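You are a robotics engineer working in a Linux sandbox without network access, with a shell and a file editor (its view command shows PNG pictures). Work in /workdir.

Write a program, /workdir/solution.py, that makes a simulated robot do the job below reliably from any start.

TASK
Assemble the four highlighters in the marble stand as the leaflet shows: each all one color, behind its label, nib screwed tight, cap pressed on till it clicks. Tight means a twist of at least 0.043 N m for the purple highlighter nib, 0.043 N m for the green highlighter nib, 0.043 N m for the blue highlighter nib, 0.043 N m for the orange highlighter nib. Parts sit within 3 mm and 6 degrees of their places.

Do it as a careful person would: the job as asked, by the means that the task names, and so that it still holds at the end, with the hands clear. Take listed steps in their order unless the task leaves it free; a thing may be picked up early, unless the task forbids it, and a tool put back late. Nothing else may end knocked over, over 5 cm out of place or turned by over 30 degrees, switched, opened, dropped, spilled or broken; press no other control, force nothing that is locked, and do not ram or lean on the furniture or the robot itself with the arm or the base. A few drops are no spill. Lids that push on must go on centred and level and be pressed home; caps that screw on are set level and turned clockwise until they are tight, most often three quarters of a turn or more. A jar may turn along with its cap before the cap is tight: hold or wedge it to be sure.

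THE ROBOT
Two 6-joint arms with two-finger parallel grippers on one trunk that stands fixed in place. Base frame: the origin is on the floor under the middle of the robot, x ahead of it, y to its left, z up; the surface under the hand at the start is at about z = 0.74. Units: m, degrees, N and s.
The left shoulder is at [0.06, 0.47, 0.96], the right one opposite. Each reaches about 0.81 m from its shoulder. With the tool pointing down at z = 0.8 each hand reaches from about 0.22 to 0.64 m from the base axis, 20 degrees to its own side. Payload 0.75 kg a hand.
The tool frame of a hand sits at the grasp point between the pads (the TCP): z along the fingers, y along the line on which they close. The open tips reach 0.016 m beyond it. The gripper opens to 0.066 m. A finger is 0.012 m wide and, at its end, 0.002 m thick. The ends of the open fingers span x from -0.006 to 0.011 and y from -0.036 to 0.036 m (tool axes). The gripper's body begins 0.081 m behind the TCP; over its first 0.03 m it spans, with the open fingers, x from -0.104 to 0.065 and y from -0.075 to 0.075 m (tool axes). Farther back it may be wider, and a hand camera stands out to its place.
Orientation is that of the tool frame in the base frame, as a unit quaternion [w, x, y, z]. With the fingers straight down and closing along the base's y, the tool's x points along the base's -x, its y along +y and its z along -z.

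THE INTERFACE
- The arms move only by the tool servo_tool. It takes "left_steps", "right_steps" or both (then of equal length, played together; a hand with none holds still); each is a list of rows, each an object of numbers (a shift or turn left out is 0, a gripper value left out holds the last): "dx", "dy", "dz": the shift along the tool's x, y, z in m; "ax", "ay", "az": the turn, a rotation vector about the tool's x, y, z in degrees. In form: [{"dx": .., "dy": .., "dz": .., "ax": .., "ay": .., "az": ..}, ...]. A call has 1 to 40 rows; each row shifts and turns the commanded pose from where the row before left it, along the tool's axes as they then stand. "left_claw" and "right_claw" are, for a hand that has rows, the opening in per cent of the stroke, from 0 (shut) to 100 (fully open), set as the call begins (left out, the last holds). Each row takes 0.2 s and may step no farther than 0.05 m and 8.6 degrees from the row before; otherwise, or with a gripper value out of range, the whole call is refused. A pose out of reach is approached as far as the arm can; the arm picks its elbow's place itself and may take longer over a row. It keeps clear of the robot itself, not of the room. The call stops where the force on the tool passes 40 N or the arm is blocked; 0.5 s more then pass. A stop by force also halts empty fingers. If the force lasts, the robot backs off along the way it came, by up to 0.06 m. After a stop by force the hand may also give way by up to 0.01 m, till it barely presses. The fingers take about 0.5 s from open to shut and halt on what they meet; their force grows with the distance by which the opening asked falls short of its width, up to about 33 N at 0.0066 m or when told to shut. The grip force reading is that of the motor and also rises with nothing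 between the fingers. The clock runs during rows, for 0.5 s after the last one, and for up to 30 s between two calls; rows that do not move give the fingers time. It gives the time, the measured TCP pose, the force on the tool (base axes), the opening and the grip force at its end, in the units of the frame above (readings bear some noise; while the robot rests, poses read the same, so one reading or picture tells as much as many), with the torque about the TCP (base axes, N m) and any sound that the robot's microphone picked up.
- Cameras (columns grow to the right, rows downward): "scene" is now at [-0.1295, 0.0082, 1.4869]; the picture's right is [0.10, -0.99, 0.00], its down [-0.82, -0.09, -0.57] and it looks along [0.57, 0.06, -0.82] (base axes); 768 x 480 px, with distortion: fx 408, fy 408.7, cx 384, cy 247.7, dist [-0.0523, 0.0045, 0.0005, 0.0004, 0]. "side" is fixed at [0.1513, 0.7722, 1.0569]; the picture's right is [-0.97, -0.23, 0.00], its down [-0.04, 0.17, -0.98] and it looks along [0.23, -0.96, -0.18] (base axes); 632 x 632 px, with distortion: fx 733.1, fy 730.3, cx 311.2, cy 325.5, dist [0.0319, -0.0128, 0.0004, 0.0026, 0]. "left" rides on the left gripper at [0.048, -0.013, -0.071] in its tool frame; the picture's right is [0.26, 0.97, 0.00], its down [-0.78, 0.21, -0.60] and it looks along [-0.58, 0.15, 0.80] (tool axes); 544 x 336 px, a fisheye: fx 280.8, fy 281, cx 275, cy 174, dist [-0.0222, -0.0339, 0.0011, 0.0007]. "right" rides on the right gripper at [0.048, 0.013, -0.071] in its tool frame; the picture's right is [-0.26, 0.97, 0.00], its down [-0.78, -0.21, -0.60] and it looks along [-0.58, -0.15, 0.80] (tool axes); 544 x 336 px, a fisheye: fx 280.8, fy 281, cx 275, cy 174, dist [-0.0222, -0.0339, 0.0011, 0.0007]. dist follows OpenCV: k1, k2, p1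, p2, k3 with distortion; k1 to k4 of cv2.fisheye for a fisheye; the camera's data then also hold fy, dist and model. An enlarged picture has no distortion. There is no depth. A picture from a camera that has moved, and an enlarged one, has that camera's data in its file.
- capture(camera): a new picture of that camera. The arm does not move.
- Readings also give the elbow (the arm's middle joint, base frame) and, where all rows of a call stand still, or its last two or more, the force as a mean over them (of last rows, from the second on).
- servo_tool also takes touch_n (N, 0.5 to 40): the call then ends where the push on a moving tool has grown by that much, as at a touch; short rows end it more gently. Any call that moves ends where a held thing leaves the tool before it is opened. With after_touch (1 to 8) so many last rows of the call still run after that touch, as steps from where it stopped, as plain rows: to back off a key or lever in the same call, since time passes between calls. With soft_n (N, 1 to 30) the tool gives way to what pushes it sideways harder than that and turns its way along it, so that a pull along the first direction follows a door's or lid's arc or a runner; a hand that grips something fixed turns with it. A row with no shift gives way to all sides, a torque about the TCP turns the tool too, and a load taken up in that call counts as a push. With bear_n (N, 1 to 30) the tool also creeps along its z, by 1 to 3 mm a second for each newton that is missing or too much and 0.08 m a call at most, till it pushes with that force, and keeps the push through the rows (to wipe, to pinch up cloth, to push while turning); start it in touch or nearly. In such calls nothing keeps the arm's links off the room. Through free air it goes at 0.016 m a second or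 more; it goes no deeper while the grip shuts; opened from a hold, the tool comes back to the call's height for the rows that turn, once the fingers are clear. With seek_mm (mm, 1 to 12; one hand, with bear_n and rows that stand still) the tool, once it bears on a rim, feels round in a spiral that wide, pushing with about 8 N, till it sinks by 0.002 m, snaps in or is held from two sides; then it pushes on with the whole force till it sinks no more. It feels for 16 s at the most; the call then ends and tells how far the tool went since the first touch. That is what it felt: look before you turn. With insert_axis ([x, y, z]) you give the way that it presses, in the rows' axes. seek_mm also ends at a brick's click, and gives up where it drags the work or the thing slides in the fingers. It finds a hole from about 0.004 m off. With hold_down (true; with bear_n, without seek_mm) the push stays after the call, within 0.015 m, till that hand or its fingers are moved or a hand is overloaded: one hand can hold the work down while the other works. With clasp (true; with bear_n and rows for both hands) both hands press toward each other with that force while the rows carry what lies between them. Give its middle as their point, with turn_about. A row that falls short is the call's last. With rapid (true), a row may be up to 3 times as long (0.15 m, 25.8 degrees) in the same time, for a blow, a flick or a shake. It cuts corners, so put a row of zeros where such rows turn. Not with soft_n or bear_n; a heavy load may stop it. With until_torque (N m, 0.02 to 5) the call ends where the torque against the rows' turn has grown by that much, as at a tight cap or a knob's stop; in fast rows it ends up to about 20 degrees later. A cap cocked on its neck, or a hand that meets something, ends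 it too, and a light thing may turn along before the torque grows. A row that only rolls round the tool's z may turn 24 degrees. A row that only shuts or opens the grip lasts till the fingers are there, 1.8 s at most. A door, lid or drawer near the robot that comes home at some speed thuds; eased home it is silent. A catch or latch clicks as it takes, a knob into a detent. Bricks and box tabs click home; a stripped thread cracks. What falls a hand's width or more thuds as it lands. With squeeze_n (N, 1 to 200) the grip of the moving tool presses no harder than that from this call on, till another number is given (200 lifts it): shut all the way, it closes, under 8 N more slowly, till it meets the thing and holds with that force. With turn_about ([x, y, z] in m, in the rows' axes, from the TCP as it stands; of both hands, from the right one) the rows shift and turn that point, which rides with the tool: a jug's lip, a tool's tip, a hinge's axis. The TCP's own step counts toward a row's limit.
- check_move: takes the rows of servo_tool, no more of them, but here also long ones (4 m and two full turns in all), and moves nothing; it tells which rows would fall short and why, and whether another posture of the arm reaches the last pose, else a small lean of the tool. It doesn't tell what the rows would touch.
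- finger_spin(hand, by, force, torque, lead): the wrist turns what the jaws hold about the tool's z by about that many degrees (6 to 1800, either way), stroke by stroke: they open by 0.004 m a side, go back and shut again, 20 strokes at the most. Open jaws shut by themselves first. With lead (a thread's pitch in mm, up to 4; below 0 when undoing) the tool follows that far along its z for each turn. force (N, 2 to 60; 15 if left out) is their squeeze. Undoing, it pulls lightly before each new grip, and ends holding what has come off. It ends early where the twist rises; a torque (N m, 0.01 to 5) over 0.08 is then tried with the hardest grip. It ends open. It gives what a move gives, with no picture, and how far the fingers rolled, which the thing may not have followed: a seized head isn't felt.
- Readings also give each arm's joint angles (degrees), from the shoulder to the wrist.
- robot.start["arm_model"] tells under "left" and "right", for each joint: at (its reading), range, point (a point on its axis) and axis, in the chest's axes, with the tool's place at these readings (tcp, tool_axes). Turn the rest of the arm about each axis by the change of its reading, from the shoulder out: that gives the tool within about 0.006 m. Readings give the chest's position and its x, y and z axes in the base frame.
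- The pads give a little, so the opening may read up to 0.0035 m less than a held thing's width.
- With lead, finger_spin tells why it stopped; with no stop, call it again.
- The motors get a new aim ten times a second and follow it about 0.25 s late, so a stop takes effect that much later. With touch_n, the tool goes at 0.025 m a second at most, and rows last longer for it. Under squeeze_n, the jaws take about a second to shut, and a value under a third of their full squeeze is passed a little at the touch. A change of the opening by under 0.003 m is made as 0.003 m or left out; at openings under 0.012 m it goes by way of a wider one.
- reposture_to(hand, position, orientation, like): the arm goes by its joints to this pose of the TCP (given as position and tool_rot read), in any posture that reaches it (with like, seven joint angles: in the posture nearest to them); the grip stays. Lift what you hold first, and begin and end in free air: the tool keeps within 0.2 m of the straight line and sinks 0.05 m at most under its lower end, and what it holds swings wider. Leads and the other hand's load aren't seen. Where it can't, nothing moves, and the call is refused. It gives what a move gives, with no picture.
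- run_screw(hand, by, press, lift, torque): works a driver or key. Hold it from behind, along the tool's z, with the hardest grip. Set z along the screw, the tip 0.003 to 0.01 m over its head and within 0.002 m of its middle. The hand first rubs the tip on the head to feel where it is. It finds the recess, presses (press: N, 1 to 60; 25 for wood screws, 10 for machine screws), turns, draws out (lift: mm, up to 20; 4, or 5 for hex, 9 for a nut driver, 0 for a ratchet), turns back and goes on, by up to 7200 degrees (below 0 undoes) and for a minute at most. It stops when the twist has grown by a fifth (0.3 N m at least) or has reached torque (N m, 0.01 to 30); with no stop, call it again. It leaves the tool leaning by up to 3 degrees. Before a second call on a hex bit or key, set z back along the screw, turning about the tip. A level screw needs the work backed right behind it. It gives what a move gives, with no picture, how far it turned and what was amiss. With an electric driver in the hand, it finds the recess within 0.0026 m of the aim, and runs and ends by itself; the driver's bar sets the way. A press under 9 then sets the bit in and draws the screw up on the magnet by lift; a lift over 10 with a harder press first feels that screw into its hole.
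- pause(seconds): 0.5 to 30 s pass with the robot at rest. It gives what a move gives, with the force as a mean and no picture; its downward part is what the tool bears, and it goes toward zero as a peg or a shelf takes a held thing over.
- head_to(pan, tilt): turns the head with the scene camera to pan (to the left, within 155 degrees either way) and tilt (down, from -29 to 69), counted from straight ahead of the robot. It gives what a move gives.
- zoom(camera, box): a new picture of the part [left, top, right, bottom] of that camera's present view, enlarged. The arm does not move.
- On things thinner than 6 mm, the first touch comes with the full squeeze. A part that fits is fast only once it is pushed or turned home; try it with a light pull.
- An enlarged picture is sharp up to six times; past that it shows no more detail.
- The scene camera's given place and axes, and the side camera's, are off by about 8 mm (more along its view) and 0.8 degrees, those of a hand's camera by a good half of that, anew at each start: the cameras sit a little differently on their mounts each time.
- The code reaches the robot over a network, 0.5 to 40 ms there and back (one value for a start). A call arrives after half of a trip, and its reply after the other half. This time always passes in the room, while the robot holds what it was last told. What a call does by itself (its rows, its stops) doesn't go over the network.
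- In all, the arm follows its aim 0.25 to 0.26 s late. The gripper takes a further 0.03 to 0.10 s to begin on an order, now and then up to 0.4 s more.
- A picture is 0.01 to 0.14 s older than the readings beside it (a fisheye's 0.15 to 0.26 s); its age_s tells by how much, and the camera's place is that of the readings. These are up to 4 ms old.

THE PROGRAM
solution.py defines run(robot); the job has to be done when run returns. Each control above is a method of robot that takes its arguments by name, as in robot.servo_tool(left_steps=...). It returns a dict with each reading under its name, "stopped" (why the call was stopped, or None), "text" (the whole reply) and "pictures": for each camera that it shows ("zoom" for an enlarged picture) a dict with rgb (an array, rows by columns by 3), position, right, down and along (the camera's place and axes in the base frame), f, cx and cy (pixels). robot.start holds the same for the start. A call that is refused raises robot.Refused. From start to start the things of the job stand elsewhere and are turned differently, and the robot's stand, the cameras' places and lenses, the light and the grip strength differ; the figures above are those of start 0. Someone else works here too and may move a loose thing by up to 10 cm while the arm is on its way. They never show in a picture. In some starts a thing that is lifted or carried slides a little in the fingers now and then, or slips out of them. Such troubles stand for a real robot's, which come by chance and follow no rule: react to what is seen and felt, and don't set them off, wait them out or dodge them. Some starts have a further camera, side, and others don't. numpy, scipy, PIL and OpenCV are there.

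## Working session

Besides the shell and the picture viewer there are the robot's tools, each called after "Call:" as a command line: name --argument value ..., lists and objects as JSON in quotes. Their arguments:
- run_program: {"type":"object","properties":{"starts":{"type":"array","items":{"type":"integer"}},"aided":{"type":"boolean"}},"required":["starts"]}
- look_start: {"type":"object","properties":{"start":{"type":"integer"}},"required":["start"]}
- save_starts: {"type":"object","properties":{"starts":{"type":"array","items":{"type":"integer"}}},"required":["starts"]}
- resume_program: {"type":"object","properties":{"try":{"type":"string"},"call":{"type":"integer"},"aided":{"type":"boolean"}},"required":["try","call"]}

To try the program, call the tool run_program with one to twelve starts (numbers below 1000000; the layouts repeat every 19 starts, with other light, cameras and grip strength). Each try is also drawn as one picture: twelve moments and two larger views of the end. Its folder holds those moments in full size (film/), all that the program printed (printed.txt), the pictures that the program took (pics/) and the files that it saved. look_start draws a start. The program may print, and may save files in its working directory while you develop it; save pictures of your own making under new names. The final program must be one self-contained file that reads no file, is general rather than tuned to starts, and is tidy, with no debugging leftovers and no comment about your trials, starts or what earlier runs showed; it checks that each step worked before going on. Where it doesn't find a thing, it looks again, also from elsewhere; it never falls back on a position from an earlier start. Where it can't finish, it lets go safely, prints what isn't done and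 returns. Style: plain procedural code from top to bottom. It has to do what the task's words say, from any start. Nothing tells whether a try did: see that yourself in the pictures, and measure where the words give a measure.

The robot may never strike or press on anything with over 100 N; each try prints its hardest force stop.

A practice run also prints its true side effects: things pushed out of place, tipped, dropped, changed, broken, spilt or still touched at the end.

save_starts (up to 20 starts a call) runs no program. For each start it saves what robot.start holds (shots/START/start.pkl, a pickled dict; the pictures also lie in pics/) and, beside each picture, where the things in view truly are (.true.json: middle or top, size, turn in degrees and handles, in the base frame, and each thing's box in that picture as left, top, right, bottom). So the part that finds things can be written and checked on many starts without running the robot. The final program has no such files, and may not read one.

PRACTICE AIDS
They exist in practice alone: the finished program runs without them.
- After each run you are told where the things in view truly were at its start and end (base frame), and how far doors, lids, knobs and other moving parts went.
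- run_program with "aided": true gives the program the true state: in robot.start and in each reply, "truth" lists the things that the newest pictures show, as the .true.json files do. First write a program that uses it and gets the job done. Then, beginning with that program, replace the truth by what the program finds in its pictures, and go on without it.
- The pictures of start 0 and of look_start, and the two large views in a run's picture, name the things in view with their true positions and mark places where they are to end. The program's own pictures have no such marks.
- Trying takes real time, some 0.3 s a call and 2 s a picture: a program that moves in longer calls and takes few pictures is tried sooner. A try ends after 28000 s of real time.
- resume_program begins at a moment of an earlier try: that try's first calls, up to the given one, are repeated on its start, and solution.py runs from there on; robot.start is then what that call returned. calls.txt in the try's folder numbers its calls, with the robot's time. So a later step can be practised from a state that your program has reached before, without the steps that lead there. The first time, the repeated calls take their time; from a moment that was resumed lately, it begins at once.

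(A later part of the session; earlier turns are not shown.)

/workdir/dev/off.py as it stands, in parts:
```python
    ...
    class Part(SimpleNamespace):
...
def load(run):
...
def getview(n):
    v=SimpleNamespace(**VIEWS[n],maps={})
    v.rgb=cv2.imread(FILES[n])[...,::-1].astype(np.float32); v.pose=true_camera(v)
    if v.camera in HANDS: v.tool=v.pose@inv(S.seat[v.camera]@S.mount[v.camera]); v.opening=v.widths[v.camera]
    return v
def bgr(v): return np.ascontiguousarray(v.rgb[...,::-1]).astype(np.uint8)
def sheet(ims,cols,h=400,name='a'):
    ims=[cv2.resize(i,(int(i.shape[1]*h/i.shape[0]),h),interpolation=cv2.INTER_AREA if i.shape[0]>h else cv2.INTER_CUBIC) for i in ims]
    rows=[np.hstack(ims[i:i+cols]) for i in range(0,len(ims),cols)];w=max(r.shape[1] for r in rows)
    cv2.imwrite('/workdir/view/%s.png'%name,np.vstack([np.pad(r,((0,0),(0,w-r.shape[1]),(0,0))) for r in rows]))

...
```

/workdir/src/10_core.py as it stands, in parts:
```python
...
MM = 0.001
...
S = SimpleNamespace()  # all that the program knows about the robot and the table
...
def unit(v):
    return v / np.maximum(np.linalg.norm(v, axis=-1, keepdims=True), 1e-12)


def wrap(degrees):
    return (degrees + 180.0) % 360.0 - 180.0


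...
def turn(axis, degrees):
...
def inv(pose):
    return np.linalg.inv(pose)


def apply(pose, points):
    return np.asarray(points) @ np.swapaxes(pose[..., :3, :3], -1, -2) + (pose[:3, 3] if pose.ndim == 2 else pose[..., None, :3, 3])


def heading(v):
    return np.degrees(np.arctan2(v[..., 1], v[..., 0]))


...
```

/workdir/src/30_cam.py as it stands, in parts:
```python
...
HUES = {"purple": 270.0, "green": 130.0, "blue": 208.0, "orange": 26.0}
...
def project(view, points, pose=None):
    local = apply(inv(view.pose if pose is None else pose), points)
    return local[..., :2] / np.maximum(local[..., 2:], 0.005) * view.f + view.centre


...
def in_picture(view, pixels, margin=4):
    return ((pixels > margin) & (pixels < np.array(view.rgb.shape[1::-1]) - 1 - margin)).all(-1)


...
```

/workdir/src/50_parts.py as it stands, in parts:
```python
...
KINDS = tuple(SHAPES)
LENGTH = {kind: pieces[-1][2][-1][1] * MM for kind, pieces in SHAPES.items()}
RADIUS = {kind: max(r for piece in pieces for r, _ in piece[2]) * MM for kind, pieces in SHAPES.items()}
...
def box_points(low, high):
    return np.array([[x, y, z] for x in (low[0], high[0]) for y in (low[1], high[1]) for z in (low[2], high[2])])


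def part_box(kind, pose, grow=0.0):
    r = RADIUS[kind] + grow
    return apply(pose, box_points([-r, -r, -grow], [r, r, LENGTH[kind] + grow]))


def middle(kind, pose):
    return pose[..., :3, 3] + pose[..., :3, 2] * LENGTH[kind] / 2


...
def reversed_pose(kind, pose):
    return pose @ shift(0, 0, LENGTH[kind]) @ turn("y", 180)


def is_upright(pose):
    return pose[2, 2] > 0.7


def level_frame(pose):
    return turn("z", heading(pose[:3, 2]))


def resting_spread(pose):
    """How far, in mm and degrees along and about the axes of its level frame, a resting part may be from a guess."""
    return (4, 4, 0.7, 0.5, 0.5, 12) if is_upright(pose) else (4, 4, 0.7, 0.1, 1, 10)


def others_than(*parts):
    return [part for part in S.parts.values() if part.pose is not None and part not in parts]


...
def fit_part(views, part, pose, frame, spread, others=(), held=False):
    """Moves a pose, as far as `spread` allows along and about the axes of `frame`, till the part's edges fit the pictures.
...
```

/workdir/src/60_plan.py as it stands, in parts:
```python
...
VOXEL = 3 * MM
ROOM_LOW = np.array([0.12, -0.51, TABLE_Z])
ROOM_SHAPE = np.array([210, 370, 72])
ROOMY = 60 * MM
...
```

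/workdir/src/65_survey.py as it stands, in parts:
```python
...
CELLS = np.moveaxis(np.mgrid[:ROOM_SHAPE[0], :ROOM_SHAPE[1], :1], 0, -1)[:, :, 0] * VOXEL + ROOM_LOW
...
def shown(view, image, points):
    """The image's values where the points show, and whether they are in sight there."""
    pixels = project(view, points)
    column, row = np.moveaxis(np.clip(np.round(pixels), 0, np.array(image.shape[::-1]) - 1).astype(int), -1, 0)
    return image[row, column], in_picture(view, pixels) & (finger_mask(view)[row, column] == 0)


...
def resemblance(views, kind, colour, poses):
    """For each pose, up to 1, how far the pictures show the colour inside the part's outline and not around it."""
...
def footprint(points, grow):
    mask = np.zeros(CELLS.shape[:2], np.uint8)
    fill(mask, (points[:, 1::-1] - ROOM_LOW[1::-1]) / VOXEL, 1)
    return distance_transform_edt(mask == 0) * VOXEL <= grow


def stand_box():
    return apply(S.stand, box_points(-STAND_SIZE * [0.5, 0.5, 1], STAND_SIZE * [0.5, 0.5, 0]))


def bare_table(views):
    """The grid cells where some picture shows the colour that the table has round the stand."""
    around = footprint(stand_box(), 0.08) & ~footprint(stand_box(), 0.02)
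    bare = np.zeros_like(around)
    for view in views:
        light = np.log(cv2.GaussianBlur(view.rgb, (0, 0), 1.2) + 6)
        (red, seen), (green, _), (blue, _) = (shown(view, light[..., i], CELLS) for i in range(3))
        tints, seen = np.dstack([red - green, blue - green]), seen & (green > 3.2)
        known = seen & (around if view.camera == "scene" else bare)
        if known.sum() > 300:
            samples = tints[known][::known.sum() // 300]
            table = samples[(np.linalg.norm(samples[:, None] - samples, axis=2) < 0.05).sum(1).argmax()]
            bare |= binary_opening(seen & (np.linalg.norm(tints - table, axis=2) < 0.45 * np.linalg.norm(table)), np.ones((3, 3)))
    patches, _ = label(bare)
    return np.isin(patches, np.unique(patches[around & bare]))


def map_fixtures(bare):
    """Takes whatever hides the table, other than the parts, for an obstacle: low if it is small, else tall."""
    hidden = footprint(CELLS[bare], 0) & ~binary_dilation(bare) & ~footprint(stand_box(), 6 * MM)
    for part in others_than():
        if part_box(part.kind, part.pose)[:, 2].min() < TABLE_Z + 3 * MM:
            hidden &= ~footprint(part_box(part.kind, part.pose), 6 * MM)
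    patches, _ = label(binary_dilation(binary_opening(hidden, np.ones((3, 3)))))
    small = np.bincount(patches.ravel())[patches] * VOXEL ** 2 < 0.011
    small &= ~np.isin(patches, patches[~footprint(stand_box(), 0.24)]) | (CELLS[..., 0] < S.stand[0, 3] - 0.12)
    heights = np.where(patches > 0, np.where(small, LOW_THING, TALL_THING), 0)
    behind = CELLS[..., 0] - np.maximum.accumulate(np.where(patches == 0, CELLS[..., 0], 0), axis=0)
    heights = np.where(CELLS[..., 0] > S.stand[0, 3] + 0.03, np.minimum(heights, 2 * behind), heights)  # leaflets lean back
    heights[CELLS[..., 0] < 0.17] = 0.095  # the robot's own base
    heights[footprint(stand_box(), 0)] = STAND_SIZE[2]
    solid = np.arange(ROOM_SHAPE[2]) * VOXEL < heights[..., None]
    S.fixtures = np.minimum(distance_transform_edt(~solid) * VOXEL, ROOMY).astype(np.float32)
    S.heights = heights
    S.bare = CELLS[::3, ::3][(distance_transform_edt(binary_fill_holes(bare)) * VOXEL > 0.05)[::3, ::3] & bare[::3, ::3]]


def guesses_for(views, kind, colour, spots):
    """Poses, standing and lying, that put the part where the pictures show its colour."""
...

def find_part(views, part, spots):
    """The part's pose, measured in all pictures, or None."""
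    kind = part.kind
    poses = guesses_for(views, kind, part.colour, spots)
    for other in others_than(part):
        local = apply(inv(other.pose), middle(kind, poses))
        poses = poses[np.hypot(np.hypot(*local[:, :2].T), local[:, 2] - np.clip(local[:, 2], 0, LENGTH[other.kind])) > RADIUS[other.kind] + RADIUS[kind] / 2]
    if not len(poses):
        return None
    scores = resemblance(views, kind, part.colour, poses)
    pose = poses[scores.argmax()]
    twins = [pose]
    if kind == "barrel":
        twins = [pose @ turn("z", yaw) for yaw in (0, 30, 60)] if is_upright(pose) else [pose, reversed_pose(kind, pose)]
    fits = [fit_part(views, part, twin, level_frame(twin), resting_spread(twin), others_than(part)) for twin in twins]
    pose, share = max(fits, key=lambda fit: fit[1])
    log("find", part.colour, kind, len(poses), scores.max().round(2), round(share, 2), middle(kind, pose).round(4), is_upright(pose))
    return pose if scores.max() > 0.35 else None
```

View /workdir/view/a.png

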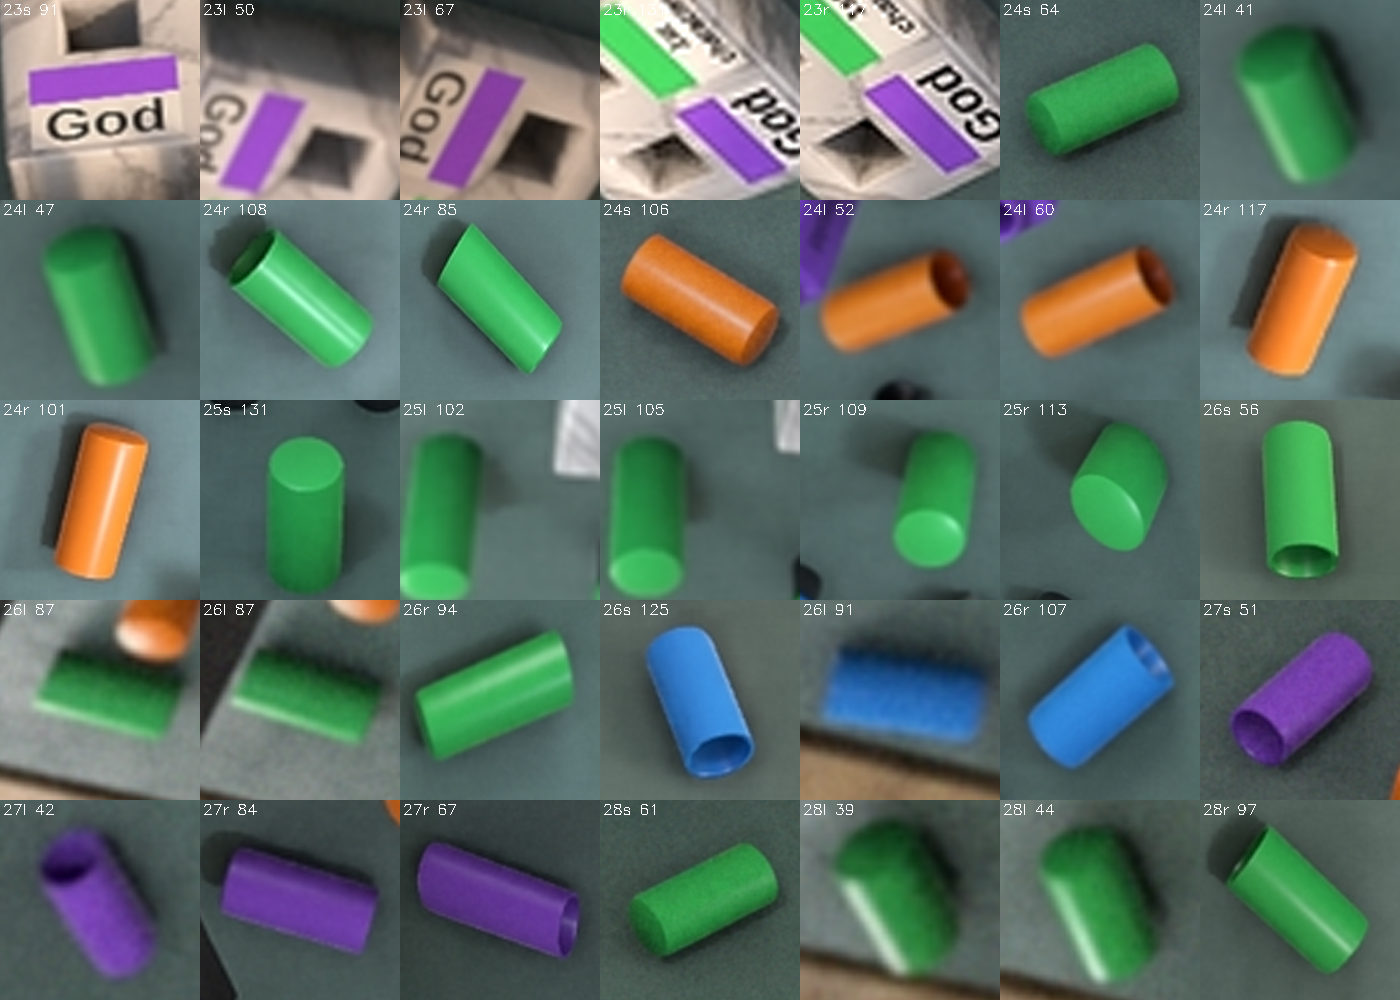

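```bash
cd /workdir; python3 - <<'E'
p='src/65_survey.py'; s=open(p).read()
a=s.index('def bare_table'); b=s.index('def map_fixtures')
s=s[:a]+'''def bare_table(views):
    """The grid cells where some picture shows the colour that the table has on both sides of the stand."""
    ahead, aside = np.moveaxis(abs(CELLS - S.stand[:3, 3] + [0.07, 0, 0])[..., :2], -1, 0)
    around = (ahead < 0.11) & (aside > 0.12) & (aside < 0.27)
    bare = np.zeros_like(around)
    for view in views:
        light = np.log(cv2.GaussianBlur(view.rgb, (0, 0), 1.2) + 6)
        (red, seen), (green, _), (blue, _) = (shown(view, light[..., i], CELLS) for i in range(3))
        tints, seen = np.dstack([red - green, blue - green]), seen & (green > 3.2)
        known = seen & (around if view.camera == "scene" else bare)
        if known.sum() > 300:
            samples = tints[known][::known.sum() // 300]
            table = samples[(np.linalg.norm(samples[:, None] - samples, axis=2) < 0.05).sum(1).argmax()]
            bare |= binary_opening(seen & (np.linalg.norm(tints - table, axis=2) < 0.45 * np.linalg.norm(table)), np.ones((3, 3)))
    patches, _ = label(bare & ~footprint(stand_box(), 0))
    return np.isin(patches, np.unique(patches[around & (patches > 0)]))


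'''+s[b:]
a=s.index('def find_part')
s=s[:a]+'''def overlaps(kind, poses, other):
    local = apply(inv(other.pose), middle(kind, poses))
    beyond = local[..., 2] - np.clip(local[..., 2], 0, LENGTH[other.kind])
    return np.hypot(np.linalg.norm(local[..., :2], axis=-1), beyond) < RADIUS[other.kind] + RADIUS[kind] / 2


def finds_of(views, part, spots):
    """The likeliest poses of a part, measured in all pictures, each with a mark from 0 to 2."""
    kind, finds = part.kind, []
    poses = guesses_for(views, kind, part.colour, spots)
    for other in others_than(part):
        poses = poses[~overlaps(kind, poses, other)]
    scores = resemblance(views, kind, part.colour, poses) if len(poses) else np.zeros(1)
    while scores.max() > 0.25 and len(finds) < 8 and not any(mark > 1.45 for mark, _ in finds):
        pose = poses[scores.argmax()]
        twins = [pose]
        if kind == "barrel":
            twins = [pose @ turn("z", yaw) for yaw in (0, 30, 60)] if is_upright(pose) else [pose, reversed_pose(kind, pose)]
        for twin in twins:
            fitted, share = fit_part(views, part, twin, level_frame(twin), resting_spread(twin), others_than(part))
            finds.append((scores.max() + share, fitted))
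        alike = (np.linalg.norm(middle(kind, poses) - middle(kind, pose), axis=1) < 0.012) & (poses[:, 2, 2].round() == pose[2, 2].round())
        scores[alike | (scores < max(finds, key=lambda find: find[0])[0] - 0.85)] = 0
    return finds


def hollowness(views, pose):
    """How much the lower end of a lying cap looks like a bore, above 0, or like a lid, below 0."""
    disc = apply(pose, apply(turn("z", np.arange(0, 360, 15)), np.array([[r, 0, 0] for r in (2, 4, 6, 8)]) * MM).reshape(-1, 3))
    total = 0.0
    for view in views:
        eye = view.pose[:3, 3] - pose[:3, 3]
        breadth = -unit(eye) @ pose[:3, 2] * 2 * RADIUS["cap"] * S.lens[view.camera]["f"] / np.linalg.norm(eye)
        light, seen = shown(view, cv2.GaussianBlur(view.rgb.max(2), (0, 0), 1.0), disc)
        if breadth > 3 and seen.all():
            total += (np.log(np.percentile(light, 92) / max(np.percentile(light, 8), 1)) - 0.3) * min(breadth, 12) / 12
            log("  hollow", view.camera, round(breadth, 1), np.log(np.percentile(light, 92) / max(np.percentile(light, 8), 1)).round(2))
    return total


def find_parts(views, bare):
    spots = CELLS[footprint(CELLS[bare], 0) & (distance_transform_edt(~bare) * VOXEL < 0.024) & ~footprint(stand_box(), 0)]
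    finds = [(mark, part, pose) for part in S.parts.values() if part.pose is None for mark, pose in finds_of(views, part, spots)]
    for mark, part, pose in sorted(finds, key=lambda find: -find[0]):
        if mark > 0.7 and part.pose is None and not any(overlaps(part.kind, pose, other) for other in others_than()):
            part.pose, part.mark = pose, mark
    for part in others_than():
        if not part.placed:
            part.pose, share = fit_part(views, part, part.pose, level_frame(part.pose), resting_spread(part.pose), others_than(part))
            log("found", part, round(part.mark, 2), round(share, 2), middle(part.kind, part.pose).round(4), is_upright(part.pose))
            if part.kind == "cap" and not is_upright(part.pose):
                part.pose = max((part.pose, reversed_pose("cap", part.pose)), key=lambda pose: hollowness(views, pose))
'''
open(p,'w').write(s)
E
cat > dev/s1.py <<'E'
exec(open('/workdir/dev/off.py').read())
import time
ims=[]; L=[]
def log(*a): L.append(a)
h0=hollowness
def hollowness(views,pose):
    L.clear(); r=h0(views,pose); H.append((round(r,2),[(l[1][0],round(float(l[2])),float(round(l[3],2))) for l in L],heading(pose[:3,2]),middle('cap',pose))); return r
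for run in sys.argv[1:]:
    load(run); T=TR['keep']['truth']; H=[]
    views=[getview(n) for n in TR['keep']['views']]
    S.parts={(k,c):Part(k,c) for k in KINDS for c in HUES}; S.fixtures=np.full(ROOM_SHAPE,ROOMY,np.float32)
    E=[];R=[];t=time.time(); bare=bare_table(views); find_parts(views,bare)
    for (k,c),p in S.parts.items():
            tt=[t_ for n,t_ in T.items() if n.split()[0]==c and n.split()[-1]==k]
            if p.pose is None: print(run,'MISSING',c,k); continue
            e=(middle(k,p.pose)-tt[0]['centre'])/MM if tt else np.zeros(3); E.append(e)
            if p.mark<1.1: R.append('%s%s %.2f'%(c[0],k[:3],p.mark))
            if np.linalg.norm(e)>8 or (tt and (tt[0]['tilt']>45)==is_upright(p.pose)): print(run,'ERR',c,k,e.round(1),p.mark)
            if k=='cap' and not is_upright(p.pose): print('   cap',c,tt and round(wrap(tt[0]['yaw']-heading(p.pose[:3,2]))),sorted([(float(h[0]),h[1]) for h in H if np.linalg.norm(h[3]-middle(k,p.pose))<.003])[::-1])
    t1=time.time(); map_fixtures(bare); print(run,'%.0fs'%(t1-t),np.median(E,0).round(1),np.abs(E-np.median(E,0)).max(0).round(1),' '.join(R),flush=True)
    im=np.dstack([bare*90,S.heights*1800,S.heights*1800]).astype(np.uint8)
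    for p in others_than(): im[footprint(part_box(p.kind,p.pose),0)]=(0,0,255)
    for b in ((S.bare-ROOM_LOW)/VOXEL).round().astype(int): im[b[0],b[1]]=255
    ims.append(im[::-1,::-1])
sheet(ims,3,260,os.environ.get('N','a'))
E
export OMP_NUM_THREADS=1 OPENBLAS_NUM_THREADS=1
(N=a python3 dev/s1.py 024_start2{3,4,5,6,7,8,9} > view/o1.txt 2>&1 &  N=b python3 dev/s1.py 024_start3{0,1,2,5,7} 023_start2{0,1,2} > view/o2.txt 2>&1; wait); cat view/o1.txt view/o2.txt
```

```text
   cap purple 78 [(0.05, [('l', 6, 0.4000000059604645)]), (-0.03, [('r', 3, 0.20999999344348907)])]
   cap orange [] [(0.07, [('l', 4, 0.5400000214576721)]), (-0.09, [('r', 6, 0.10999999940395355)])]
024_start23 18s [ 3.2 -2.  -1.1] [3.2 2.  1.5] gcar 0.98
   cap green 180 [(0.26, [('s', 4, 0.3700000047683716), ('l', 7, 0.5299999713897705), ('l', 8, 0.44999998807907104)]), (-0.02, [('r', 5, 0.25999999046325684)])]
   cap orange [] [(0.07, [('r', 7, 0.38999998569488525), ('r', 4, 0.3499999940395355)]), (-0.03, [('l', 6, 0.33000001311302185), ('l', 6, 0.20999999344348907)])]
024_start24 12s [-1.7 -0.6  0.3] [1.7 0.6 1.2] 
024_start25 ERR purple cap [ 4.2  7.2 -0.2] 1.8055555555555554
024_start25 13s [ 0.7  5.1 -0.6] [3.5 5.1 0.9] 
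024_start26 ERR purple barrel [-6.7  5.5 -0.9] 1.7209068313721687
   cap green -1 [(0.18, [('s', 5, 0.699999988079071)]), (0.0, [])]
   cap blue -1 [(0.07, [('s', 6, 0.5699999928474426), ('r', 5, 0.18000000715255737)]), (0.0, [])]
024_start26 18s [-3.5  4.8 -1.3] [3.5 4.8 1.3] gcar 0.99 gnib 1.08
   cap purple 18 [(0.58, [('s', 5, 0.4399999976158142), ('l', 7, 0.7400000095367432), ('l', 8, 0.6100000143051147), ('r', 4, 0.41999998688697815)]), (0.0, [])]
024_start27 14s [-1.2  1.1  0.2] [1.2 1.4 1. ] bcar 1.01
   cap green -180 [(0.32, [('s', 4, 0.41999998688697815), ('l', 7, 0.6200000047683716), ('l', 7, 0.4699999988079071)]), (0.0, [])]
024_start28 17s [ 1.4  1.  -0.2] [1.4 1.  0.6] pcar 1.09 gcar 1.04
   cap green 179 [(0.17, [('l', 8, 0.550000011920929)]), (0.01, [('r', 4, 0.33000001311302185)])]
   cap blue 180 [(0.07, [('s', 6, 0.4099999964237213), ('l', 3, 0.3499999940395355)]), (0.0, [])]
024_start29 17s [ 0.   0.2 -1.2] [1.4 0.6 1.5] 
   cap green -59 [(0.19, [('s', 4, 0.7699999809265137), ('r', 4, 0.4000000059604645)]), (0.1, [('l', 3, 0.6600000262260437)])]
024_start30 16s [-3.6 -1.6 -1.1] [3.6 1.6 1.1] 
   cap purple -65 [(0.16, [('s', 5, 0.699999988079071)]), (0.0, [])]
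   cap green -180 [(0.04, [('s', 6, 0.38999998569488525)]), (0.0, [])]
024_start31 ERR blue cap [-15.2 238.5 -12.6] 0.7462482401962005
   cap blue -77 [(0.08, [('s', 5, 0.38999998569488525), ('s', 5, 0.4099999964237213)]), (0.0, [])]
024_start31 16s [-2.6  1.  -0.1] [ 12.5 237.5  12.5] bcap 0.75
024_start32 13s [-4.5  1.8 -0. ] [4.5 1.8 0.6] gcar 1.06 bcar 1.06
024_start35 ERR green barrel [  3.7   7.6 -18.4] 0.9296600424042966
024_start35 17s [ 1.3  2.8 -0.9] [ 2.4  4.8 17.5] gbar 0.93
   cap green -100 [(0.24, [('s', 6, 0.4000000059604645), ('l', 7, 0.4399999976158142), ('l', 8, 0.47999998927116394)]), (0.0, [])]
024_start37 12s [2.9 0.4 0.6] [2.9 1.2 0.8] 
023_start20 15s [-0.1 -1.1 -0.6] [1.7 1.1 0.7] 
023_start21 22s [ 0.9 -2.2 -1.1] [2.  2.2 1.1] gcar 0.93 bcar 1.07
023_start22 19s [ 0.4 -1.7  1. ] [1.8 1.7 1. ] 
```

```bash
cd /workdir; cat > dev/v2.py <<'E'
exec(open('/workdir/dev/off.py').read())
run,name=sys.argv[1:3]; load(run); T=TR['keep']['truth']
t=[t for n,t in T.items() if all(w in n for w in name.split())][0]; print(t); c=np.array(t['centre'])
ims=[]
for n in TR['keep']['views']:
    v=getview(n); px=project(v,c+box_points([-.06]*3,[.06]*3)*[1,1,.5])
    if not in_picture(v,px.mean(0)): continue
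    m=px.mean(0); r=np.ptp(px,axis=0).max()/2
    ims.append(cv2.warpAffine(bgr(v),np.array([[150/r,0,150-m[0]*150/r],[0,150/r,150-m[1]*150/r]]),(300,300),flags=cv2.INTER_CUBIC))
S.fixtures=np.full(ROOM_SHAPE,ROOMY,np.float32)
bare=bare_table([getview(n) for n in TR['keep']['views']]); ims.append(np.dstack([bare*200]*3).astype(np.uint8)[::-1,::-1])
sheet(ims,6,300)
E
python3 dev/v2.py 024_start31 "blue cap"
```

```text
{'name': 'blue barrel cap', 'centre': [0.313, -0.252, 0.764], 'size': [0.023, 0.023, 0.048], 'yaw': -79.0, 'tilt': 0, 'foot_top_z': [0.74, 0.788]}
```

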